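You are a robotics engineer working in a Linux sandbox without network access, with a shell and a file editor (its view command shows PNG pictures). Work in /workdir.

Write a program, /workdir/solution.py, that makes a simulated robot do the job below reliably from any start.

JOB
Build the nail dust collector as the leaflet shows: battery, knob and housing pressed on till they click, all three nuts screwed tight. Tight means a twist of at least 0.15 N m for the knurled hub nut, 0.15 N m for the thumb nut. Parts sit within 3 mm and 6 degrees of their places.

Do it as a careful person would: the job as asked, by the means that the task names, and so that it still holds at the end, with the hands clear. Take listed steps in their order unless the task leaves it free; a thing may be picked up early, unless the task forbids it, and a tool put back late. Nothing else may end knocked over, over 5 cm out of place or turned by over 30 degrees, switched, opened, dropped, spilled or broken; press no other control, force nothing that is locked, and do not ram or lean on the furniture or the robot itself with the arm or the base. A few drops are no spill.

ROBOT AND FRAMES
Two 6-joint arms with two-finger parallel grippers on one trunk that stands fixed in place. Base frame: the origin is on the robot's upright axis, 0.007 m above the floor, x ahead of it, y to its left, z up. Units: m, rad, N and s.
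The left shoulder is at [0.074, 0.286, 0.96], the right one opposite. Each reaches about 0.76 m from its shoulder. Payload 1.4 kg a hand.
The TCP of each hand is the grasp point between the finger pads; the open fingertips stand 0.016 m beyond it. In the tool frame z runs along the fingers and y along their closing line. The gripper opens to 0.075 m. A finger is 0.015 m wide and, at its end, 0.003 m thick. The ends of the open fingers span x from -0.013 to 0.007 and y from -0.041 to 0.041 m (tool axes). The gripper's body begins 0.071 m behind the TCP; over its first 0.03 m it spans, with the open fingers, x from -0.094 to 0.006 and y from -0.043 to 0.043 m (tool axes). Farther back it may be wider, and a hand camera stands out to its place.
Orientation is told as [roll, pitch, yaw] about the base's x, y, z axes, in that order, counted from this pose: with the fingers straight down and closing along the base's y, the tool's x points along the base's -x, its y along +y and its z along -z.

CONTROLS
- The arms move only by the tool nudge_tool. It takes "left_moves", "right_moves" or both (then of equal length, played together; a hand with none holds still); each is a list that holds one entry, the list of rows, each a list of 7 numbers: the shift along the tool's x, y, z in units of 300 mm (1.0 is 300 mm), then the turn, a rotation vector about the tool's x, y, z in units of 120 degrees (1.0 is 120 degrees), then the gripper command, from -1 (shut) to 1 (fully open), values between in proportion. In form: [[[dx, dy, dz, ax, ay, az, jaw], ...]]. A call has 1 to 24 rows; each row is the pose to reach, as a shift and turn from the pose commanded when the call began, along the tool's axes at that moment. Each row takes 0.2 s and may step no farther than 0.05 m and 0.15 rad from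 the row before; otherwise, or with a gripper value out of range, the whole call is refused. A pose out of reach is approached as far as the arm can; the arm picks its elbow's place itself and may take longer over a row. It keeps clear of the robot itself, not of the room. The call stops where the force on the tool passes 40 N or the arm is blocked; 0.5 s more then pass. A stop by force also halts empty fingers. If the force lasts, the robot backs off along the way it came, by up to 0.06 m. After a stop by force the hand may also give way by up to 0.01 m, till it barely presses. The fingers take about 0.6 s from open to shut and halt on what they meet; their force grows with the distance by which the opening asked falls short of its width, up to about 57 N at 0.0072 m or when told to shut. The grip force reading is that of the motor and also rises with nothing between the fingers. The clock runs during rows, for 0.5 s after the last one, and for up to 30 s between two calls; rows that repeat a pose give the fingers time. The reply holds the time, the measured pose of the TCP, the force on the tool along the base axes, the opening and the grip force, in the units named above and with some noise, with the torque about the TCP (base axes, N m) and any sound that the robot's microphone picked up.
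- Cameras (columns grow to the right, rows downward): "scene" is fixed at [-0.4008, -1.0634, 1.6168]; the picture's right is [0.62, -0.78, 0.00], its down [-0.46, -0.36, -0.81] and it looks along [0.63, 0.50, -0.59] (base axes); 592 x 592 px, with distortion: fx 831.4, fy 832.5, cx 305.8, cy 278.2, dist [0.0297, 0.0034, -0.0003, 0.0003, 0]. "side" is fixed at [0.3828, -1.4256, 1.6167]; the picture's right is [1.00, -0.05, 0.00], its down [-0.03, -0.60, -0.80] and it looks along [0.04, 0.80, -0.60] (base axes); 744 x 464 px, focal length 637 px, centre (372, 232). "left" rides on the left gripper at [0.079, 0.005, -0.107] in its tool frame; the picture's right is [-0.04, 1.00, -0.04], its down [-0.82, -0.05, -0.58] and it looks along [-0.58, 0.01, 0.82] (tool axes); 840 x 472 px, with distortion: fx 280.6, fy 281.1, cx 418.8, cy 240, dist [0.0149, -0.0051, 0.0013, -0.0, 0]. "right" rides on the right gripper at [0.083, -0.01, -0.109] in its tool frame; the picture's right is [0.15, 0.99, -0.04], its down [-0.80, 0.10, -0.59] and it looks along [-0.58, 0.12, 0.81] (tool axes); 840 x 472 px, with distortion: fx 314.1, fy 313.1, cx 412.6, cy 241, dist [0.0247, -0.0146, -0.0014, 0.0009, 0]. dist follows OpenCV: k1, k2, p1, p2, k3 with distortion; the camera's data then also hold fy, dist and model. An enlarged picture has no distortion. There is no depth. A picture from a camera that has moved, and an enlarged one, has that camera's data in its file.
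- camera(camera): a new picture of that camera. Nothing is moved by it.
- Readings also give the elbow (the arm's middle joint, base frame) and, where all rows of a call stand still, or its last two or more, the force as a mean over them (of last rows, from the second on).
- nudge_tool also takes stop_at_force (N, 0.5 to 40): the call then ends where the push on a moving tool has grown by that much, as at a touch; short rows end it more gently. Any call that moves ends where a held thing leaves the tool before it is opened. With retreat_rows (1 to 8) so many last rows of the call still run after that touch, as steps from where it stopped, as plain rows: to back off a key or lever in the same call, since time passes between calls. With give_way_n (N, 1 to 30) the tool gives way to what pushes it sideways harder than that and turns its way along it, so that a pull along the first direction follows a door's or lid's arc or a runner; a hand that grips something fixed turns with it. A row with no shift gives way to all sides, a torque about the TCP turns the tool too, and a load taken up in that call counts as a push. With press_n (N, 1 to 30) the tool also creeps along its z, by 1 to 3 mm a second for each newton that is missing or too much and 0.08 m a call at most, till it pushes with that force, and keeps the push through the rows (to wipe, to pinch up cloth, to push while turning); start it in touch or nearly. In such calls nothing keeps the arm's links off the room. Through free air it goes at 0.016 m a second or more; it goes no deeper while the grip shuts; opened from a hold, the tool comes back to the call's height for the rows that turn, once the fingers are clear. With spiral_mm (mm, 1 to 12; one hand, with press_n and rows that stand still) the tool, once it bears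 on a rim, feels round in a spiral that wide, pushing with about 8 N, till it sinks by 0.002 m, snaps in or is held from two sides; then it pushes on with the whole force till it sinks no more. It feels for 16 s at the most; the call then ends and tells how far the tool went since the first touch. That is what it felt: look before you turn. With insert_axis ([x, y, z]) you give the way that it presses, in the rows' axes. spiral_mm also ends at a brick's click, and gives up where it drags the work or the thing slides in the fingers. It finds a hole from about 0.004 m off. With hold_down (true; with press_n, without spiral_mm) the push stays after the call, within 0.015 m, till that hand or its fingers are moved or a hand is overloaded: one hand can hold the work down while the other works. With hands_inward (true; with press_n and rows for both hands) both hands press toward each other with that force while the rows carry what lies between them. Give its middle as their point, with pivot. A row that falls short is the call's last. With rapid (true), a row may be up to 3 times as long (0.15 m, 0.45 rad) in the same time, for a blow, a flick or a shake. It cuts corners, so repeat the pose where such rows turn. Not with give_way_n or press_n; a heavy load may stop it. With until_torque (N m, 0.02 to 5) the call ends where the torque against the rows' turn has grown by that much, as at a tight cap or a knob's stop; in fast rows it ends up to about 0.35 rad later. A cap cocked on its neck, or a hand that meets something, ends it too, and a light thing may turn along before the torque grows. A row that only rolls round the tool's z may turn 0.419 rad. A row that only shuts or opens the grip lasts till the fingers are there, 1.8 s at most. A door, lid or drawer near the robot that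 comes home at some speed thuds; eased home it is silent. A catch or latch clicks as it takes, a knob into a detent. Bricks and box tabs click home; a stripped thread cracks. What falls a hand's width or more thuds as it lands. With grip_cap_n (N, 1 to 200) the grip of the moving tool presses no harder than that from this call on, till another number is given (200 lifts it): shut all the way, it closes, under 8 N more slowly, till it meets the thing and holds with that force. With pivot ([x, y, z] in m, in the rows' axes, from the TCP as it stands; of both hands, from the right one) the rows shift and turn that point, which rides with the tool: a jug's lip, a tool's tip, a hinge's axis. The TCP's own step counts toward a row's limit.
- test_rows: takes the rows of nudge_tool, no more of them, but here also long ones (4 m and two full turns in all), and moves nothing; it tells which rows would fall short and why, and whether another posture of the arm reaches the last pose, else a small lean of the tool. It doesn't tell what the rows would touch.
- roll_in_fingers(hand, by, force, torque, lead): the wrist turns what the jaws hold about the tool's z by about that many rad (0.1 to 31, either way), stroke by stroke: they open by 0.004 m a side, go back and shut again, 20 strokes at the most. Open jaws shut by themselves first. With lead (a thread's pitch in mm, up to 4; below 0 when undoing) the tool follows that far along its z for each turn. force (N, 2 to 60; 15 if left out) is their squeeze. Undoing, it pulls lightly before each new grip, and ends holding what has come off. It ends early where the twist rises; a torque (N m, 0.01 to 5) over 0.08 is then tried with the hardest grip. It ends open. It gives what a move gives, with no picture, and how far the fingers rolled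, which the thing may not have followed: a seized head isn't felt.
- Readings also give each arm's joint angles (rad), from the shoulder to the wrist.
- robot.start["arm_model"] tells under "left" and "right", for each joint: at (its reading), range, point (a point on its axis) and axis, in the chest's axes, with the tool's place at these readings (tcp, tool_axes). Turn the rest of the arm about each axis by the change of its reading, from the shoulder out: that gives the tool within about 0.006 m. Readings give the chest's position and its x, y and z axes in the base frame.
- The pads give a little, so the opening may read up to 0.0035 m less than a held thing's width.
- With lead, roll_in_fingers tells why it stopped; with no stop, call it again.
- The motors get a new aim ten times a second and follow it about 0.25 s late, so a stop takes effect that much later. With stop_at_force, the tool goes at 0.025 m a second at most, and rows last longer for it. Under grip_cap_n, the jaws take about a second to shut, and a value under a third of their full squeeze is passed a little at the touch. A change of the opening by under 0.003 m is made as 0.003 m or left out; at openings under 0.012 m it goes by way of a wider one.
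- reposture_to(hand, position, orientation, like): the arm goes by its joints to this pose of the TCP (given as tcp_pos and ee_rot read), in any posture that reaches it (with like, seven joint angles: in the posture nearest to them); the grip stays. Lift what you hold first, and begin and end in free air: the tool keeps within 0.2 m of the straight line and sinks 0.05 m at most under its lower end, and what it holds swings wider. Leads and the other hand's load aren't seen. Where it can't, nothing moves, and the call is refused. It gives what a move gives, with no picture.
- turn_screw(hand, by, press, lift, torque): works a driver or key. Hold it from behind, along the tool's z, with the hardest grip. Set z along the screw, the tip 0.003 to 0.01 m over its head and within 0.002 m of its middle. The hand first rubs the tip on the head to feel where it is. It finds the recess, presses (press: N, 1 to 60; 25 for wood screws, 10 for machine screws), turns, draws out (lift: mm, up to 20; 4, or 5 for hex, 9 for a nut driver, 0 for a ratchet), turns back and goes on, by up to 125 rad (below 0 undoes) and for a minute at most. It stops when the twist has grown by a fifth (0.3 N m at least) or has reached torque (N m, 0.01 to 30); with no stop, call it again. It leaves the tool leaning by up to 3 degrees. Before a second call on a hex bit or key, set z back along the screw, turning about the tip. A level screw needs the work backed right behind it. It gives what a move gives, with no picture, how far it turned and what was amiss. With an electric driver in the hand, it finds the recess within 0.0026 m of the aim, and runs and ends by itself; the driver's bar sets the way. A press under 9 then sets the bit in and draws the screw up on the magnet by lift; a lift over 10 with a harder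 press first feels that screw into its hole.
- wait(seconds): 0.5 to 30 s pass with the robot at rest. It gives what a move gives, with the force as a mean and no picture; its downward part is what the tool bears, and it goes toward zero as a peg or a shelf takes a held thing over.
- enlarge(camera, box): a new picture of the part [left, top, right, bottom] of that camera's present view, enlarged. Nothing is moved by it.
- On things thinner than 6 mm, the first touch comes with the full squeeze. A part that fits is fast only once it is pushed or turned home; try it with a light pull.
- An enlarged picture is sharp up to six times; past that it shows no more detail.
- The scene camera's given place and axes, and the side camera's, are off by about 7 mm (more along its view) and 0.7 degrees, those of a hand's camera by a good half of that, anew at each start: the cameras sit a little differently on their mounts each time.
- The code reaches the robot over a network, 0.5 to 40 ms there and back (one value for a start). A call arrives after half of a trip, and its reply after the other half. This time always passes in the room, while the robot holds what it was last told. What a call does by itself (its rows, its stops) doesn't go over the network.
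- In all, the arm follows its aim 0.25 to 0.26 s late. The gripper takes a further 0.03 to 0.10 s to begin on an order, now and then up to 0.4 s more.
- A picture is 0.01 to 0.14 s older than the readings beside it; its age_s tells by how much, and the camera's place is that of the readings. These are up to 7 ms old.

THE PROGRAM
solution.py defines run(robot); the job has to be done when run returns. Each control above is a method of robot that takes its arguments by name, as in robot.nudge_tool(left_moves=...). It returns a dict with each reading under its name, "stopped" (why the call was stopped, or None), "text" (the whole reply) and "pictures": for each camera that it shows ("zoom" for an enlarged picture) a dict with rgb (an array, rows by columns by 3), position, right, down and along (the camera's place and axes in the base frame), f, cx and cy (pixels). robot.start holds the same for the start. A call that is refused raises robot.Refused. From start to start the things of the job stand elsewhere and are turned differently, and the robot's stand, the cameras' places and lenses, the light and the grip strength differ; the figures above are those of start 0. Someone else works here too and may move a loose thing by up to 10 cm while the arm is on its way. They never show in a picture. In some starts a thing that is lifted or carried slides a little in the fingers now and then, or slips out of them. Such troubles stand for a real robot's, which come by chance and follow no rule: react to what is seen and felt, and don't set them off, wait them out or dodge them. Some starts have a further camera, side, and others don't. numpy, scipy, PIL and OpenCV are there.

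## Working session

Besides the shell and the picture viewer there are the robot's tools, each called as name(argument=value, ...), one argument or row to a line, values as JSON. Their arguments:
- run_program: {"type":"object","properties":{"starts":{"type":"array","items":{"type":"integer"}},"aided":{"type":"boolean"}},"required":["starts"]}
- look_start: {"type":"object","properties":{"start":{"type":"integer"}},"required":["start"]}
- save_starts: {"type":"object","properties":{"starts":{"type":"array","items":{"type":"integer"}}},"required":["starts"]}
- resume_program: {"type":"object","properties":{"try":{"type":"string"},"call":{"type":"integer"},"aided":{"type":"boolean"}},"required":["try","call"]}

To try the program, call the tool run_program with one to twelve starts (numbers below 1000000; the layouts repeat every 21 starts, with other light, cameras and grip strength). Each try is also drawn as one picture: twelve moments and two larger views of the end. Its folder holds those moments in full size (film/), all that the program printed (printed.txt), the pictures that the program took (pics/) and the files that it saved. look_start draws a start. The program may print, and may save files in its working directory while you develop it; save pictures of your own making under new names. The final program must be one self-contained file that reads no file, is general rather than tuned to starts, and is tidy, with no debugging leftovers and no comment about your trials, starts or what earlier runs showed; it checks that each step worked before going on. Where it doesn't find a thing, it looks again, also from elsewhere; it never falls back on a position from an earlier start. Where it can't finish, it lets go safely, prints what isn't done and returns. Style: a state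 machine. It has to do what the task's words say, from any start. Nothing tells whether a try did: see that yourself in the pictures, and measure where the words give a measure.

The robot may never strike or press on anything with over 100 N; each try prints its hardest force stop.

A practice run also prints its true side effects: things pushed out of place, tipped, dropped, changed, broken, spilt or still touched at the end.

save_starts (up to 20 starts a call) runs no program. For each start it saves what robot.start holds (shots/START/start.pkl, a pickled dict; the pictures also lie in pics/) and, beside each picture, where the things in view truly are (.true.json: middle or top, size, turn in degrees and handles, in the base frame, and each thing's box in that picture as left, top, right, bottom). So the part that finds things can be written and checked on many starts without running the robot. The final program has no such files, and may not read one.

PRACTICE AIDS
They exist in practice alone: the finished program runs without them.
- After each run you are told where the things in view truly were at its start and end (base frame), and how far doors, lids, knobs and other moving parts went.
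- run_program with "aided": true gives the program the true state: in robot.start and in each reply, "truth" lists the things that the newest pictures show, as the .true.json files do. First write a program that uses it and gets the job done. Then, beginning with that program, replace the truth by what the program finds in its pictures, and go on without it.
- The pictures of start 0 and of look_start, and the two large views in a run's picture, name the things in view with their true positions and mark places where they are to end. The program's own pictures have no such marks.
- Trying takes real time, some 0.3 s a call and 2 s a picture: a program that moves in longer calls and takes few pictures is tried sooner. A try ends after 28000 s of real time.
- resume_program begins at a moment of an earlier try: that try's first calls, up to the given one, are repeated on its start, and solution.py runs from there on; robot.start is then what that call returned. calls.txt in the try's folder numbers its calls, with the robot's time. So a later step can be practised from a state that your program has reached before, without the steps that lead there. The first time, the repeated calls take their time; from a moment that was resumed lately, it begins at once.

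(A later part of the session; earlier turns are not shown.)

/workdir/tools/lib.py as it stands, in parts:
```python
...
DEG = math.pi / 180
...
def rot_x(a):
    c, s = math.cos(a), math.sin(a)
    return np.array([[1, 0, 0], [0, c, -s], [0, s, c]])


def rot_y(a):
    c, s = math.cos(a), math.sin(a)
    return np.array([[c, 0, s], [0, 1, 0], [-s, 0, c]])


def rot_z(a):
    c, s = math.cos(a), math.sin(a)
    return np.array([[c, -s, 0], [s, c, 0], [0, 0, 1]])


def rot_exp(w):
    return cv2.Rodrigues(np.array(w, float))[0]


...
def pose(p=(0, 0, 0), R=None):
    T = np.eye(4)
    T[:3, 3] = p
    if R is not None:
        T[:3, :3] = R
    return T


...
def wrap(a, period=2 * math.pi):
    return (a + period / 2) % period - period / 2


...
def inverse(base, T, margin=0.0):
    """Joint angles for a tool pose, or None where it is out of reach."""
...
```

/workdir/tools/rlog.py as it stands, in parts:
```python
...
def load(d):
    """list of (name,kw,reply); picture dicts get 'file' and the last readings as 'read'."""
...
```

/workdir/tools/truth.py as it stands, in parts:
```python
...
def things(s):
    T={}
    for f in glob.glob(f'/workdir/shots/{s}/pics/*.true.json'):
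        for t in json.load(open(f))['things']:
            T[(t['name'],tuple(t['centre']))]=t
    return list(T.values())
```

```bash
cd /workdir && cat exp/dev.py exp/simple.py exp/e2.py tools/rlog.py tools/mont.py tools/truth.py tools/devmodels.py; ls /tmp/*.py
```

```text
import pickle, time as _time
class Recorder:
    def __init__(s, robot):
        s._r = robot; s.start = robot.start; s.Refused = robot.Refused
        s._f = open('log.pkl', 'wb'); s._save('start', {}, robot.start); s.n = 0; s.real = 0
    def _save(s, name, kw, r):
        d = dict(r); d['pictures'] = {k: {a: b for a, b in v.items() if a != 'rgb'} for k, v in r['pictures'].items()}
        pickle.dump((name, kw, d), s._f); s._f.flush()
    def __getattr__(s, name):
        def f(**kw):
            t = _time.time(); s.n += 1
            r = getattr(s._r, name)(**kw); s.real += _time.time() - t; s._save(name, kw, r)
            if r.get('truth'): s.truth = r['truth']
            return r
        return f

class SArm:
    def __init__(s, robot, h):
        s.robot, s.h = robot, h; s.sg = 1 if h == 'right' else -1
        s.base = np.array([.06, -.3 * s.sg, .96]); s.jaw = 1; s.read(robot.start); s.aim = s.T
    def read(s, r):
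        s.r = r; j = r[s.h + '_joint angles']
        s.q = np.array([s.sg * j[0], j[1], j[3], j[4], s.sg * (j[5] - math.pi / 2), s.sg * j[6]])
        a = r[s.h + '_ee_rot']
        s.T = pose(r[s.h + '_tcp_pos'], rot_z(a[2]) @ rot_y(a[1]) @ rot_x(a[0]) @ rot_y(math.pi))
    def rows(s, Ts, jaw=None, **k):
        if jaw is not None: s.jaw = jaw
        for i in range(0, len(Ts), 18):
            A = inv(s.aim)
            rows = [[*((A @ T)[:3, 3] / .3), *(rot_log((A @ T)[:3, :3]) / (120 * DEG)), s.jaw] for T in Ts[i:i + 18]]
            s.read(s.robot.nudge_tool(**{s.h + '_moves': [np.array(rows).tolist()]}, **k))
            s.aim = Ts[i:i + 18][-1]
            if s.r['stopped']: print('STOP', s.r['stopped']); s.aim = s.T; return
    def go(s, T, jaw=None, **k):
        q0, q1 = inverse(s.base, s.aim, -.15), inverse(s.base, T)
        for n in range(1, 200):
            Ts = [forward(s.base, q0 + (q1 - q0) * t)[0] for t in np.linspace(0, 1, n + 1)]
            if all(norm(gap(a, b)[:3]) < .048 and norm(gap(a, b)[3:]) < .145 for a, b in zip(Ts, Ts[1:])): break
        s.rows(Ts[1:], jaw, **k)
def campose(p): return pose(p['position'], np.array([p['right'], p['down'], p['along']]).T)

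def run(robot):
    robot = Recorder(robot); rng = np.random.default_rng(1)
    A = {h: SArm(robot, h) for h in ('left', 'right')}
    for h, a in A.items():
        p = robot.start['pictures'][h]; a.M = inv(a.T) @ campose(p); a.p = p
    def px(a, T, X):
        c = apply(inv(T @ a.M), X); return np.array([a.p['cx'], a.p['cy']]) + a.p['f'] * c[:2] / c[2], c[2]
    def views(a, t, n, zr):
        X = np.array(t['centre']); out = []
        for _ in range(20000):
            p = X + [rng.uniform(-.2, .1), rng.uniform(-.15, .15), 0]; p[2] = rng.uniform(*zr)
            if p[0] < .25: continue
            T = pose(p, hand_axes(heading(p - a.base) + rng.uniform(-1.6, 1.6), rng.uniform(-.3, .6), rng.normal() * .2))
            q = inverse(a.base, T, .05)
            if q is None or (T @ a.M)[2, 3] < .9: continue
            u, z = px(a, T, X)
            if z > 0 and 300 < u[0] < 520 and 90 < u[1] < 150: out.append((q[5], T))
            if len(out) == n: break
        return [T for _, T in sorted(out, key=lambda x: x[0])]
    def shoot(a, t):
        u, z = px(a, a.T, np.array(t['centre'])); r = a.p['f'] * max(t['size']) * .5 / z + 22
        robot.enlarge(camera=a.h, box=[int(max(0, u[0] - r)), int(max(0, u[1] - r)), int(min(840, u[0] + r)), int(min(472, u[1] + r))])
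    import sys; sys.stdout=open('my.txt','w')
    truth = robot.start['truth']; t=truth[0]; X=np.array(t['centre'])
    for h in ('left','right'):
        a=A[h]; d=unit((X+[.15,0,0]-a.base)*[1,1,0])
        a.go(pose(a.base+d*.42+UP*(.0 if h=='left' else -.06), hand_axes(heading(d), .5)))
        for jaw in (1,.3,-.4,-.8,-1):
            a.rows([a.aim]*2,jaw); print(robot.n+1,'finger',h,'[');robot.enlarge(camera=h,box=[270,150,570,330])
        a.jaw=1
        if h=='left': a.go(pose([.3, .4, 1], hand_axes(0, .3)))
    for T in views(a, t, 16, (.87, .95)):
        a.go(T); print(robot.n + 1, 'first ['); shoot(a, t)
        a.read(robot.wait(seconds=.6)); print(robot.n + 1, 'second ['); shoot(a, t)
    d=unit((X-a.base)*[1,1,0]); T=pose(X+UP*.1+d*.02,hand_axes(heading(d),.25)); a.go(T)
    for ax in (0,1,2,5):
        for k in (1,2,3,2,1,0):
            e=np.zeros(6);e[ax]=k*(.002 if ax<3 else .015)
            a.rows([nudged(T,e)]*2); print(robot.n + 1, 'step [',(gap(a.T,T)*1e3).round(1)); robot.enlarge(camera='right',box=[230,40,610,300])
import pickle,glob,cv2,numpy as np,os
def load(d):
    """list of (name,kw,reply); picture dicts get 'file' and the last readings as 'read'."""
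    if not os.path.isdir(d): d='/workdir/runs/'+d
    L=[];f=open(d+'/log.pkl','rb')
    while 1:
        try:L.append(pickle.load(f))
        except Exception:break
    files=[x for x in sorted(glob.glob(d+'/pics/*.png'),key=lambda x:int(os.path.basename(x).split('_')[0]))]
    first=[x for x in files if os.path.basename(x).startswith('000_')]; files=[x for x in files if x not in first]
    n=sum(len(r['pictures']) for _,_,r in L[1:])
    files=files[max(0,len(files)-n):]
    k=0;last=L[0][2]
    for i,(n,kw,r) in enumerate(L):
        if 'time' in r: last=r
        for c,p in r['pictures'].items():
            if i==0: p['file']=d+f'/pics/000_{c}.png'; p['cam']=c
            else: p['file']=files[k] if k<len(files) else None;k+=1; p['cam']=kw.get('camera',c)
            p['read']=last; p['i']=i
    return L
def pic(L,i): return list(L[i][2]['pictures'].values())[0]
def byname(d):
    D={}
    for l in open('/workdir/runs/'+d+('/my.txt' if os.path.exists('/workdir/runs/'+d+'/my.txt') else '/printed.txt')):
        w=l.split('[')[0].split()
        if w and w[0].isdigit(): D.setdefault(' '.join(w[1:]) if '[' in l else w[1],[]).append(int(w[0]))
    return D
import sys,cv2,numpy as np
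def mont(ims,cols,out,w=None):
    ims=[cv2.imread(i) if isinstance(i,str) else i for i in ims]
    if w: ims=[cv2.resize(i,(w,int(i.shape[0]*w/i.shape[1])),interpolation=cv2.INTER_AREA if w<i.shape[1] else cv2.INTER_CUBIC) for i in ims]
    W=max(i.shape[1] for i in ims)
    rows=[]
    for k in range(0,len(ims),cols):
        L=ims[k:k+cols]; H=max(i.shape[0] for i in L)
        R=np.zeros((H,W*cols,3),np.uint8)
        for j,i in enumerate(L): R[:i.shape[0],j*W:j*W+i.shape[1]]=i
        rows.append(R)
    cv2.imwrite(out,np.vstack(rows))
if __name__=='__main__':
    mont(sys.argv[4:],int(sys.argv[2]),sys.argv[1],int(sys.argv[3]) or None)
import json,glob
def things(s):
    T={}
    for f in glob.glob(f'/workdir/shots/{s}/pics/*.true.json'):
        for t in json.load(open(f))['things']:
            T[(t['name'],tuple(t['centre']))]=t
    return list(T.values())
from lib import *
def pm(h,c=0): return (c-h,c+h)
def chassis(p):
    s=Shape(2.5)
    s.box(pm(100),pm(p('W',70)),(p('z0',2),12),SLATE,p('r',3))
    s.box((p('px0',38),p('px1',94)),pm(p('pw',65)),(0,p('ph',32)),GREY,p('pr',5),edges='z') if 0 else None
    x0,x1,w,h,r=p('px0',38),p('px1',94),p('pw',65),p('ph',32),p('pr',5)
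    s.box((x0,x1),pm(w-r),(12,h),GREY,edges='y'); s.box((x0+r,x1-r),pm(w),(12,h),GREY,edges='x')
    for x in(x0+r,x1-r):
        for y in pm(w-r): s.cylinder(x,y,(12,h),r,GREY,edges='z')
    s.patch(pm(p('bw',17.5),p('bx',66)),pm(p('bl',23.5),p('by',28)),h,HOLE)
    s.cylinder(p('kx',66),p('ky',-35),(h,p('kh',44)-2),p('kr',3),STEEL,edges='bz'); s.cylinder(p('kx',66),p('ky',-35),(p('kh',44)-2,p('kh',44)),p('kr',3),STEEL,p('kr2',1.8),edges='t')
    for k in range(4):
        F=pose((p('fx',-30),0,0),rot_z(k*math.pi/2))
        x,y,_=apply(F,(p('po',41),p('po',41),0))
        s.cylinder(x,y,(12,p('poh',36)-2),p('por',2.7),STEEL,edges='z'); s.cylinder(x,y,(p('poh',36)-2,p('poh',36)),p('por',2.7),STEEL,p('por2',1.6),edges='t')
        s.box(pm(p('ct',2.2),p('cx',55)),pm(p('cl',20)),(10,p('ch',22)),WHITE,1.5,place=F)
    return s.done()
def housing(p):
    s=Shape(3); a=p('a',62);t=p('t',3);h=p('h',72)
    for k in range(4):
        F=pose(R=rot_z(k*math.pi/2))
        s.prism(*[apply(F,[(a-t,t-a,z),(a,-a,z),(a,a,z),(a-t,a-t,z)]) for z in(0,h)],GREY,edges='y')
        s._edge(apply(F,(a,a,0)),apply(F,(a,a,h)),F[:3,0],F[:3,1],0,GREY,owner=len(s.solids)-1)
        s.box((p('l0',55),a-t),pm(p('ll',40)),(p('lz0',58),p('lz1',61)),GREY,edges='y',place=F)
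        for i in range(-4,5):
            s.patch((-p('v1',30),-p('v0',8)),pm(p('vw',2.2),i*p('vp',11)),a,BLACK,F@pose(R=rot_y(math.pi/2)))
    for k in(-1,1):
        s.box(pm(p('ew',11)),(k*a,k*p('e1',80)),(p('ez',64),p('ez1',72)),GREY)
        s.cylinder(0,k*p('sy',71),(h,p('sh',90)-1.5),p('sr',2.7),STEEL,edges='bz');s.cylinder(0,k*p('sy',71),(p('sh',90)-1.5,p('sh',90)),p('sr',2.7),STEEL,1.7,edges='t')
    return s.done()
def filter_(p):
    s=Shape(2.5); a=p('a',57.5);t=p('t',4);h=p('h',8)
    for k in range(4):
        F=pose(R=rot_z(k*math.pi/2))
        s.prism(*[apply(F,[(a-t,t-a,z),(a,-a,z),(a,a,z),(a-t,a-t,z)]) for z in(0,h)],BLACK,edges='y')
    s.box(pm(a-t),pm(a-t),(0,h-1.5),WHITE,edges='')
    for k in(-1,1): s.box(pm(p('tt',1.5),k*p('tx',35)),pm(p('tl',13)),(0,p('th',26)),BLACK)
    return s.done()
def grille(p):
    s=Shape(2.5); a=p('a',62);b=p('b',62);h=p('h',4);w=p('w',6)
    for k in(-1,1):
        s.box(pm(a),(k*(b-w),k*b),(0,h),PINK,edges='x')
        s.box((k*p('si',53),k*a),pm(b-w),(0,h),PINK,edges='y')
        s.box(pm(p('ew',11)),(k*(b-3),k*p('e1',80)),(0,h),PINK,1.2)
        s.hole(0,k*p('sy',71),h,p('hr',3.4))
    for i in range(-3,4): s.box(pm(p('bw',2.7),i*p('bp',14)),pm(b-w),(0,p('bh',4)),PINK,edges='y')
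    s.box(pm(p('hw',6)),pm(p('hl',24)),(p('h0',4),p('hh',18)),PINK,2.5)
    return s.done()
def motor(p):
    s=Shape(1.5); d=p('d',58);h=p('h',4)
    for k in range(4):
        F=pose(R=rot_z((k+.5)*math.pi/2)); x,y,_=apply(F,(d,0,0))
        s.box((p('r',16)-1,d-p('er',7)+1.5),pm(p('w',4.5)),(0,p('ah',4)),BLACK,edges='x',place=F)
        s.cylinder(x,y,(0,h),p('er',7),BLACK); s._rim((x,y,h),p('hr',3.3),1,np.array([-1.,0,0]),CREASE,-1)
    s.cylinder(0,0,(p('b0',0),p('bh',22)),p('r',16),STEEL)
    s.cylinder(0,0,(p('bh',22),p('sh',47)-1.5),p('sr',2.7),STEEL,edges='z');s.cylinder(0,0,(p('sh',47)-1.5,p('sh',47)),p('sr',2.7),STEEL,1.7,edges='t')
    return s.done()
def impeller(p):
    s=Shape(1.5)
    s.cylinder(0,0,(0,p('h',18)),p('r',15),GREEN); s.hole(0,0,p('h',18),p('hr',3.2))
    for k in range(6):
        s.box((p('r',15)-1.5,p('R',46)),pm(p('w',10)),pm(p('t',1)),GREEN,place=pose((0,0,p('z',8)),rot_z(k*math.pi/3)@rot_x(p('a',35)*DEG)))
    return s.done()
def battery(p):
    s=Shape(1.5)
    s.box(pm(p('a',17)),pm(p('b',23)),(0,p('h',30)),BLACK)
    s.box(pm(p('ca',16.5)),pm(p('cb',22.5)),(p('c0',29),p('ch',44)),GREEN,p('r',3))
    return s.done()
def knob(p):
    s=Shape(.7)
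    s.cylinder(0,0,(0,p('h1',14.5)),p('r',11),PINK); s.cylinder(0,0,(p('h1',14.5),p('h',16)),p('r',11),PINK,p('r2',9),edges='t')
    return s.done()
def ring(r,h,hr,m):
    def f(p):
        s=Shape(.6); s.cylinder(0,0,(0,p('h',h)),p('r',r),m); s.hole(0,0,p('h',h),p('hr',hr)); s.hole(0,0,0,p('hr',hr),-1); return s.done()
    return f
B={'collector chassis':chassis,'fan housing':housing,'pleated filter':filter_,'top grille':grille,'fan motor':motor,'impeller':impeller,'battery pack':battery,'speed knob':knob,'fan damper':ring(7,11,3.2,BLUE),'knurled hub nut':ring(10.8,12,3.2,BRASS),'thumb nut':ring(11.3,13,3.2,BLACK)}
class P(dict):
    def __call__(s,k,v): return s.setdefault(k,float(v))
def campose(p):
    U,_,V=np.linalg.svd(np.array([p['right'],p['down'],p['along']]).T); return pose(p['position'],U@V)
def view(p):
    p=dict(p); p['rgb']=cv2.imread(p['file'])[...,::-1]; return View(p)
def draw(v,shape,scale,T,others=(),fit=None,z=1):
    im=cv2.resize(np.ascontiguousarray(v.rgb[...,::-1]).clip(0,255).astype(np.uint8),None,fx=z,fy=z,interpolation=cv2.INTER_CUBIC)
    o=Outline(v,shape,scale,T,others,2000)
    for u,m in zip(o.uv,o.material): cv2.circle(im,tuple((((u+.5)*z-.5)*16).astype(int).tolist()),16,(0,255,255) if m==CREASE else (0,0,255),-1,cv2.LINE_AA,4)
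    return im
def truepose(t,shape,sc):
    R=rot_z(t['yaw']*DEG)
    return pose(np.array(t['centre'])-R@shape.middle*sc,R)
def fingers(p,w):
    s=Shape(1.0); Z=[p('z0',16),p('z1',13.5),p('z2',-10),p('z3',-30),p('z4',-48)]
    lv=[(p(f'f{i}',a),p(f'b{i}',b),p(f'i{i}',c),p(f'o{i}',d)) for i,(a,b,c,d) in enumerate([(4.5,-4,0,2.5),(6,-7,0,3),(6,-27,0,8),(6,-45,2,15),(6,-70,3,22)])]
    for k in(-1,1):
        R=[[(f,k*(w/2+i),z),(f,k*(w/2+o),z),(b,k*(w/2+o*.9),z),(b,k*(w/2+i),z)] for z,(f,b,i,o) in zip(Z,lv)]
        for j in range(4): s.prism(R[j+1],R[j],BLACK,edges='zt' if j==0 else 'z')
    return s.done()
def mount(S,h):
    m=S['arm_model'][h]; U,_,V=np.linalg.svd(np.array(m['tool_axes']).T); return inv(pose(np.array(m['tcp'])+S['chest position'],U@V))@campose(S['pictures'][h])
def fingers(p,w):
    s=Shape(1.0); Z=[p('z0',16),p('z1',13.5),p('z2',-10),p('z3',-17),p('z4',-50),p('z5',-58)]
    lv=[(p(f'f{i}',a),p(f'b{i}',b),p(f'i{i}',c),p(f'o{i}',d)) for i,(a,b,c,d) in enumerate([(4.5,-4,0,2),(6,-7,0,3),(6,-27,0,8),(6,-34,.5,10),(6,-70,3,23),(6,-85,3,24)])]
    for k in(-1,1):
        R=[[(f,k*(w/2+i),z),(f,k*(w/2+o),z),(b,k*(w/2+i+(o-i)*.6),z),(b,k*(w/2+i),z)] for z,(f,b,i,o) in zip(Z,lv)]
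        for j in range(5):
            s.spacing=.25 if j==0 else 1.2
            s.prism(R[j+1],R[j],BLACK,edges='zt' if j==0 else 'z')
    return s.done()
/tmp/c.py
/tmp/c2.py
/tmp/kin.py
/tmp/t.py
```

View /workdir/start0/pics/000_scene.png

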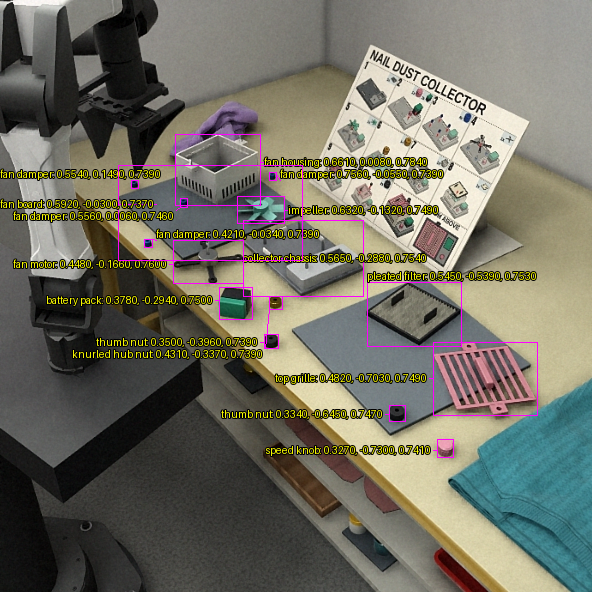

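View /workdir/start0/pics/000_right.png

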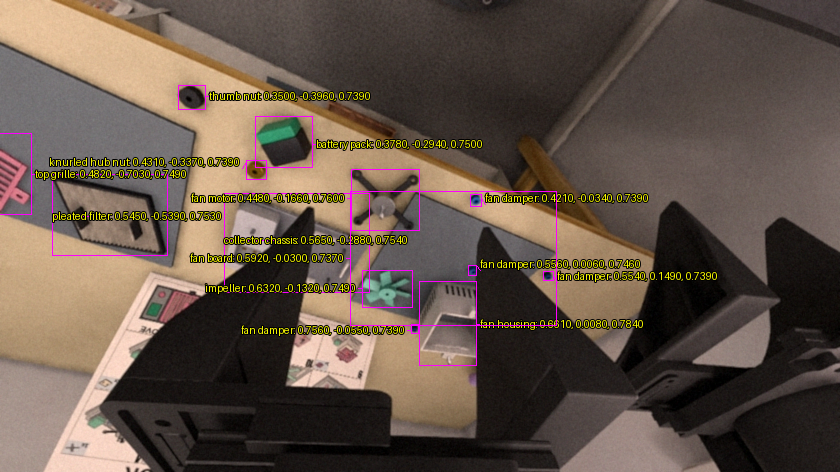

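```bash
cd /workdir && cat /tmp/c.py | head -40; cat > /tmp/fr.py <<'E'
import sys; sys.path.insert(0,'/workdir/tools')
from lib import *; import rlog
np.set_printoptions(precision=1,suppress=True,linewidth=200)
def rd(r,h):
    a=r[h+'_ee_rot']; return pose(r[h+'_tcp_pos'],rot_z(a[2])@rot_y(a[1])@rot_x(a[0])@rot_y(math.pi))
for d in sys.argv[1:]:
    L=rlog.load(d); h='right'; base=np.array([.06,-.3,.96])
    T=rd(L[0][2],h); aim=pose(T[:3,3],rot_y(math.pi)); qp=inverse(base,T,-.2)
    print(d, L[0][2]['right_tcp_pos'])
    for n,kw,r in L[1:]:
        if n=='nudge_tool' and h+'_moves' in kw:
            rows=np.array(kw[h+'_moves'][0]); row=rows[-1]
            aim=aim@pose(row[:3]*.3,rot_exp(row[3:6]*120*DEG))
            q=inverse(base,rd(r,h),-.2); qc=inverse(base,aim,-.2)
            print(len(rows),'dq',(q-qp)*1e3,'\terr',(qc-q)*1e3, r[h+'_contact_force']); qp=q
E
python3 /tmp/fr.py 008_start16
```

```text
import sys,time; sys.path.insert(0,'tools')
from rlog import *; from devmodels import *
from scipy.optimize import least_squares
np.set_printoptions(suppress=True,linewidth=200,precision=2)
out=pickle.load(open('/tmp/cal.pkl','rb')); base=np.array([.06,-.3,.96])
def grav(q):
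    T,P,A=forward(base,q); m=[(1,1.47,(P[1]+P[2])/2),(2,.98,(P[2]+P[3])/2),(3,.47,P[4]-A[4]*.055),(4,.4,P[4]+A[5]*.035),(5,.6,P[4]+A[5]*.08)]
    return np.array([sum(np.cross(c-P[i],-UP*9.81*w)@A[i] for k,w,c in m if k>=i) for i in range(6)])
def jac(q,p):
    T,P,A=forward(base,q); return np.vstack([np.cross(A,p-P).T,A.T])
rows=[]
for st,(O,Tc) in out.items():
    O=[o for o in O if o[-1]>.6]
    M=inv(forward(base,O[0][0])[0])@O[0][1]; ds=np.array([gap(inv(forward(base,o[0])[0])@o[1],M) for o in O]); M=nudged(M,ds.mean(0)); print(st,len(O),'mount scatter',ds.std(0)*1e3)
    Q=np.array([o[0] for o in O]); G=np.array([grav(q) for q in Q]); dirs=np.sign(np.diff(Q,axis=0,prepend=Q[:1]))
    for name,feat in [('off',[]),('off+grav',[G]),('off+gain',[Q-Q.mean(0)]),('off+dir',[dirs]),('all',[G,Q-Q.mean(0),np.tanh(G/.1)*[0,0,0,1,1,0],dirs])]:
        def E(x):
            R=[]
            for k,o in enumerate(O):
                dq=x[:6]+sum(f[k]*x[19+6*i:25+6*i] for i,f in enumerate(feat))
                C=forward(base,o[0]+dq)[0]@inv(forward(base,o[0])[0])@o[1]@inv(M)@nudged(M,x[6:12])
                Z=o[2].copy();Z[:3,3]*=1+x[18]
                R.append((C,nudged(Tc,x[12:18]),Z,o))
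            return R
        def res(x):
            r=[np.linalg.solve(np.linalg.cholesky(np.linalg.inv(o[3])+np.diag([3e-4]*3+[2e-3]*3)**2),gap(inv(C)@X,Z)) for C,X,Z,o in E(x)]
            return np.concatenate(r+[x[:6]/.05,x[6:9]/.004,x[9:12]/.006,x[12:15]/.0005,x[15:17]/1e-4,x[17:19]/.005,x[19:]/.05])
        x=least_squares(res,np.zeros(19+6*len(feat))).x
        e=np.array([gap(X@inv(Z),C) for C,X,Z,o in E(x)]); eq=np.array([np.linalg.solve(jac(o[0],C[:3,3]),gap(X@inv(Z),C)) for C,X,Z,o in E(x)])
        print('  ',name,'res',e.std(0)*1e3,'joint',eq.std(0)*1e3)
        if name in('all',): print('     off',x[:6]*1e3,'mount',x[6:12]*1e3,'ch',x[12:19]*1e3,'\n',x[19:].reshape(-1,6)*1e3)
008_start16 [0.2013, -0.5224, 1.0094]
10 dq [ 915.4  254.2  174.1 -922.3   -7.7  866.9] 	err [  0.6  -4.3 -13.3  13.2  -9.2   5.3] [-2.6, -1.1, -0.5]
2 dq [-0.6 -0.5  0.2  0.3 -2.3 -0.5] 	err [  1.2  -3.8 -13.5  12.9  -6.9   5.8] [-1.2, -0.4, 0.5]
2 dq [ 0.  -0.1 -0.3  0.4 -0.9 -1.7] 	err [  1.2  -3.7 -13.2  12.5  -6.    7.6] [-0.3, 0.2, 0.4]
2 dq [-1.9 -0.2 -0.1  0.3 -0.5  2.7] 	err [  3.1  -3.5 -13.1  12.2  -5.4   4.9] [0.4, -0.1, -0.9]
2 dq [ 0.3  0.  -0.   0.   0.1  0.2] 	err [  2.8  -3.5 -13.1  12.2  -5.6   4.6] [-1.3, -0.1, 0.5]
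2 dq [ 0.3  0.  -0.   0.   0.1  0.2] 	err [  2.6  -3.5 -13.   12.2  -5.7   4.4] [-0.2, -0.2, -0.4]
10 dq [ -169.3  -134.7   -75.3   685.6  -275.5 -1424.7] 	err [ -7.2  -3.4  -7.6  10.6 -11.5 -17.9] [-1.0, 1.6, -1.7]
4 dq [ 390.7  603.  -590.9   55.   429.4  152. ] 	err [-1.1 -5.2 -3.2  3.8 -3.9 -4.7] [-4.4, -0.9, -0.2]
4 dq [-282.6 -218.6  324.7 -165.5 -467.3   23.3] 	err [ -1.9  -6.6  -2.9   6.9 -14.5  -4.1] [3.5, -0.3, 0.2]
3 dq [ 202.3 -136.   207.   -54.1  307.9  151.1] 	err [ -0.8 -12.8   3.1   1.9  -2.4  -2.7] [2.8, 0.1, 0.2]
4 dq [-308.9  328.2 -577.5   65.8 -315.3   59.6] 	err [ -1.2   5.  -13.1   5.  -10.4  -0.2] [3.1, 0.3, 0.4]
4 dq [ 401.4 -115.6  209.   190.3  371.6  332. ] 	err [ 2.1 -5.1 -8.6 11.2 -3.5  2.8] [3.0, 0.7, 0.4]
5 dq [-269.3 -344.3  616.5 -792.1 -255.   128.9] 	err [  0.5  -8.8  -4.3   7.5 -11.6   9.3] [3.1, 0.2, -0.9]
4 dq [ -17.   426.  -898.   809.   163.5  272.7] 	err [  2.4  -0.6 -13.3  14.4  -5.9   2.1] [-4.2, 0.0, -0.7]
1 dq [  58.2 -121.6  245.5 -111.    43.4   21.9] 	err [  2.1 -13.8   4.5   2.3  -6.    0.4] [4.5, -0.4, 0.5]
8 dq [   0.8  -41.    93.5  -38.1   67.8 1061.7] 	err [ 1.7 -8.  -4.4  5.9 -5.7  4.2] [1.5, -0.2, -0.6]
4 dq [ 485.6 -144.6  266.6 -119.3  456.2  194.4] 	err [ 3.  -9.5 -5.9  7.7  2.   6. ] [0.5, -0.5, -0.5]
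4 dq [-304.2  333.5 -732.5  386.1 -403.4   40.2] 	err [ -0.7  -4.3 -10.2  10.1 -10.4   2.5] [-4.8, -1.3, -1.6]
3 dq [-153.6 -401.6  668.3 -299.7   -8.1  197.5] 	err [ -2.3  -1.4  -9.5   6.  -11.1  -4.4] [3.8, 0.2, 1.0]
3 dq [  13.4  454.5 -642.6  270.6  -22.   275.5] 	err [  1.6  -3.8  -8.6  10.8 -13.2   5.7] [-4.5, -0.7, -1.8]
3 dq [ 188.2 -465.   761.6 -277.9  356.1   26.5] 	err [-5.6 -5.  -5.   1.7 -4.2 -5.3] [2.4, 1.0, -0.5]
4 dq [-250.4  188.1 -138.2 -105.8 -279.3  152.4] 	err [ -1.6 -11.4  16.4 -13.8 -14.1  -0.6] [-3.4, 0.5, 0.0]
12 dq [   29.8   184.   -233.   -147.   -166.1 -1660.4] 	err [ 4.  -5.9 -2.1  2.5 -9.4 -1.4] [-1.8, 0.2, -1.2]
2 dq [  1.    8.5 -14.8   4.3  -0.2  -1. ] 	err [ 2.7 -6.  -1.6  4.1 -9.3 -0.7] [-2.1, 0.0, -0.3]
2 dq [-0.2  5.9 -8.7  0.8 -0.1 -0.2] 	err [ 2.7 -3.4 -7.5  9.3 -9.3 -0.7] [-2.3, 0.8, -0.3]
2 dq [ -0.5   8.9 -15.3   6.4  -0.1  -0.5] 	err [ 2.9 -3.7 -6.9  9.1 -9.2 -0.5] [-3.1, -0.1, 1.0]
2 dq [ 0.9 -1.2  8.5 -1.3  0.2  0.9] 	err [  2.3 -11.1  -0.7   4.3  -9.4  -1.1] [2.0, -0.2, 0.7]
2 dq [ -0.5 -10.   19.4  -6.4  -0.1  -0.5] 	err [ 3.  -9.6 -5.6  4.7 -9.2 -0.4] [2.6, 0.1, 0.3]
2 dq [ 0.9 -8.5 10.1 -1.6 -0.3 -1.1] 	err [ 2.3 -9.5 -1.4  0.3 -8.9  0.9] [2.5, 0.4, 0.1]
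2 dq [ 3.1 -1.1  1.9 -1.8  0.5  2. ] 	err [ 3.6 -8.  -4.1  2.5 -8.3  3.1] [2.7, -0.1, 0.6]
2 dq [ 4.1  0.9 -0.3 -0.6 -1.   4. ] 	err [ 3.9 -8.3 -4.9  3.5 -6.1  3.4] [-1.5, 0.2, -1.1]
2 dq [ 4.3 -0.8 -1.  -0.2  1.1  4.2] 	err [ 4.  -7.  -4.9  4.2 -6.1  3.4] [-0.9, 0.3, -0.3]
2 dq [-3.1  0.3 -3.1 -1.2  0.8 -1.1] 	err [ 2.7 -7.8 -0.7  4.9 -8.   0.3] [-1.9, -0.6, -0.4]
2 dq [-3.8  1.1 -2.3  1.2 -0.7 -2.7] 	err [ 2.1 -9.5  2.6  3.4 -8.4 -1.3] [-1.4, 0.2, 0.0]
2 dq [-5.1 -1.4  2.8 -1.4 -0.3 -4.9] 	err [ 2.8 -8.6  0.7  4.4 -9.2 -0.6] [1.0, 0.5, 0.4]
2 dq [-0.3  0.3 -4.6  4.3 -0.1 -0.2] 	err [  3.  -10.7   0.3   6.9  -9.2  -0.4] [-1.7, -0.4, 0.5]
2 dq [ 0.3 -0.7 -5.2  9.9  0.1  0.3] 	err [  2.6 -11.8   0.4   3.9  -9.3  -0.8] [-0.5, 1.2, -2.1]
2 dq [ 1.1 -1.9 -4.   5.9  0.   0.1] 	err [  1.5 -11.6  -0.8   4.8  -9.3  -0.9] [0.7, -0.2, -0.4]
2 dq [-0.8  0.3  4.3 -3.6  0.   0.2] 	err [  2.4 -10.2   0.1   1.5  -9.3  -1. ] [2.6, 0.5, 0.7]
2 dq [ 0.8  0.4  1.2 -4.6 -0.  -0.2] 	err [ 1.6 -8.8  4.  -0.8 -9.3 -0.8] [0.0, 0.5, 1.1]
2 dq [-0.2  0.7  5.7 -6.4  0.2  0.8] 	err [ 1.8 -7.7  3.3 -1.2 -9.5 -1.5] [0.4, 0.3, 0.3]
2 dq [  0.4   0.8  -1.1   2.3  -1.8 -15.1] 	err [  1.5  -8.5   4.4  -3.4 -11.4  -0.9] [0.2, -0.5, 0.3]
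2 dq [  2.2   1.7   0.   -1.7  -2.1 -12.5] 	err [ -0.6 -10.1   4.3  -1.7 -12.9  -2.9] [-2.0, -0.5, -0.2]
2 dq [  0.3   2.8  -2.3  -0.6   0.7 -13.2] 	err [ -0.9 -12.9   6.6  -0.9 -17.3  -4.2] [-1.7, -0.1, 0.0]
2 dq [-3.2  0.1 -0.6  0.7 -5.8  4.6] 	err [  2.3 -13.    7.2  -1.8  -7.8   5.7] [-0.5, 0.2, 1.0]
2 dq [ 3.  -1.1  2.6 -1.6  2.4 17.4] 	err [ -0.7 -11.9   4.6  -0.3  -6.4   2.8] [0.0, 0.5, -0.5]
2 dq [-0.2 -0.1 -0.2  0.3  2.6 14.3] 	err [ -0.6 -11.8   4.9  -0.6  -5.3   2.9] [-0.2, -0.7, -0.1]
```

```bash
cd /workdir && cat > /tmp/l.py <<'E'
import sys; sys.path.insert(0,'/workdir/tools')
from lib import *; from truth import things
np.set_printoptions(precision=3,suppress=True,linewidth=200)
print({t['name'] for s in range(21) for t in things(s)})
print([t for t in things(3) if 'leaf' in t['name'] or 'board' in t['name'] or 'chassis' in t['name']])
for s in range(21):
    T=things(s); c=[t for t in T if 'chassis' in t['name']][0]
    o=f"{s:2d} ch {np.array(c['centre'])} {c['yaw']:.0f} "
    for t in sorted(T,key=lambda t:t['name']):
        if 'leaf' in t['name'] or 'board' in t['name'] or 'sheet' in t['name']:
            o+=f"| {t['name'][:6]} {(rot_z(-(c['yaw']+90)*DEG)@(np.array(t['centre'])-c['centre']))[:2]} {wrap(t['yaw']-c['yaw'],90):.0f} {t['size'][:2] if 'board' in t['name'] else ''}"
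    print(o)
E
python3 /tmp/l.py; python3 tools/mont.py /tmp/m.png 4 480 shots/{1,2,3,7,8,9,10,14,18,19,20,12}/pics/000_scene.png
```

```text
{'filter board', 'impeller', 'top grille', 'fan damper', 'fan motor', 'knurled hub nut', 'fan housing', 'thumb nut', 'fan board', 'collector chassis', 'speed knob', 'pleated filter', 'battery pack'}
[{'name': 'collector chassis', 'centre': [0.487, -0.101, 0.761], 'size': [0.189, 0.132, 0.042], 'yaw': -106.0, 'tilt': 0, 'foot_top_z': [0.74, 0.782], 'box': [199, 166, 343, 253]}, {'name': 'fan board', 'centre': [0.491, 0.177, 0.744], 'size': [0.308, 0.308, 0.009], 'yaw': -100.0, 'tilt': 0, 'foot_top_z': [0.74, 0.749], 'box': [352, 100, 590, 287]}]
 0 ch [ 0.565 -0.288  0.754] -107 | fan bo [-0.05   0.255] 1 [0.269, 0.269]
 1 ch [ 0.595 -0.165  0.769] -85 | fan bo [-0.037  0.281] 1 [0.312, 0.312]
 2 ch [ 0.498 -0.21   0.764] -99 | filter [-0.038 -0.271] -2 [0.311, 0.311]
 3 ch [ 0.487 -0.101  0.761] -106 | fan bo [-0.073  0.268] 6 [0.308, 0.308]
 4 ch [ 0.467 -0.175  0.754] -81 | fan bo [-0.019  0.259] -1 [0.291, 0.291]
 5 ch [ 0.502 -0.073  0.767] -97 | fan bo [-0.036  0.275] 1 [0.292, 0.292]
 6 ch [ 0.532 -0.125  0.77 ] -98 | fan bo [-0.006  0.268] 0 [0.295, 0.295]
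 7 ch [ 0.562 -0.171  0.757] -90 | filter [-0.045 -0.297] -6 [0.307, 0.307]
 8 ch [ 0.458 -0.297  0.767] -100 | filter [-0.044 -0.279] -8 [0.313, 0.313]
 9 ch [ 0.535 -0.074  0.76 ] -88 | fan bo [0.03  0.261] -5 [0.269, 0.269]
10 ch [ 0.561 -0.099  0.769] -79 | fan bo [-0.045  0.276] 4 [0.282, 0.282]
11 ch [ 0.573 -0.085  0.758] -83 | fan bo [-0.055  0.271] 3 [0.305, 0.305]
12 ch [ 0.506 -0.332  0.764] -105 | filter [-0.04  -0.274] -3 [0.304, 0.304]
13 ch [ 0.508 -0.253  0.755] -107 | filter [ 0.003 -0.294] 18 [0.278, 0.278]
14 ch [ 0.577 -0.194  0.769] -98 | filter [-0.031 -0.279] 2 [0.296, 0.296]
15 ch [0.5   0.011 0.755] -85 | fan bo [-0.027  0.267] -5 [0.289, 0.289]
16 ch [ 0.495 -0.274  0.76 ] -93 | filter [-0.052 -0.288] 3 [0.279, 0.279]
17 ch [ 0.528 -0.163  0.766] -99 | fan bo [-0.038  0.266] 4 [0.282, 0.282]
18 ch [ 0.609 -0.087  0.755] -97 | filter [-0.009 -0.262] 7 [0.276, 0.276]
19 ch [ 0.507 -0.207  0.752] -93 | fan bo [-0.048  0.255] -1 [0.276, 0.276]
20 ch [ 0.535 -0.209  0.764] -85 | filter [-0.097 -0.266] -10 [0.278, 0.278]
```

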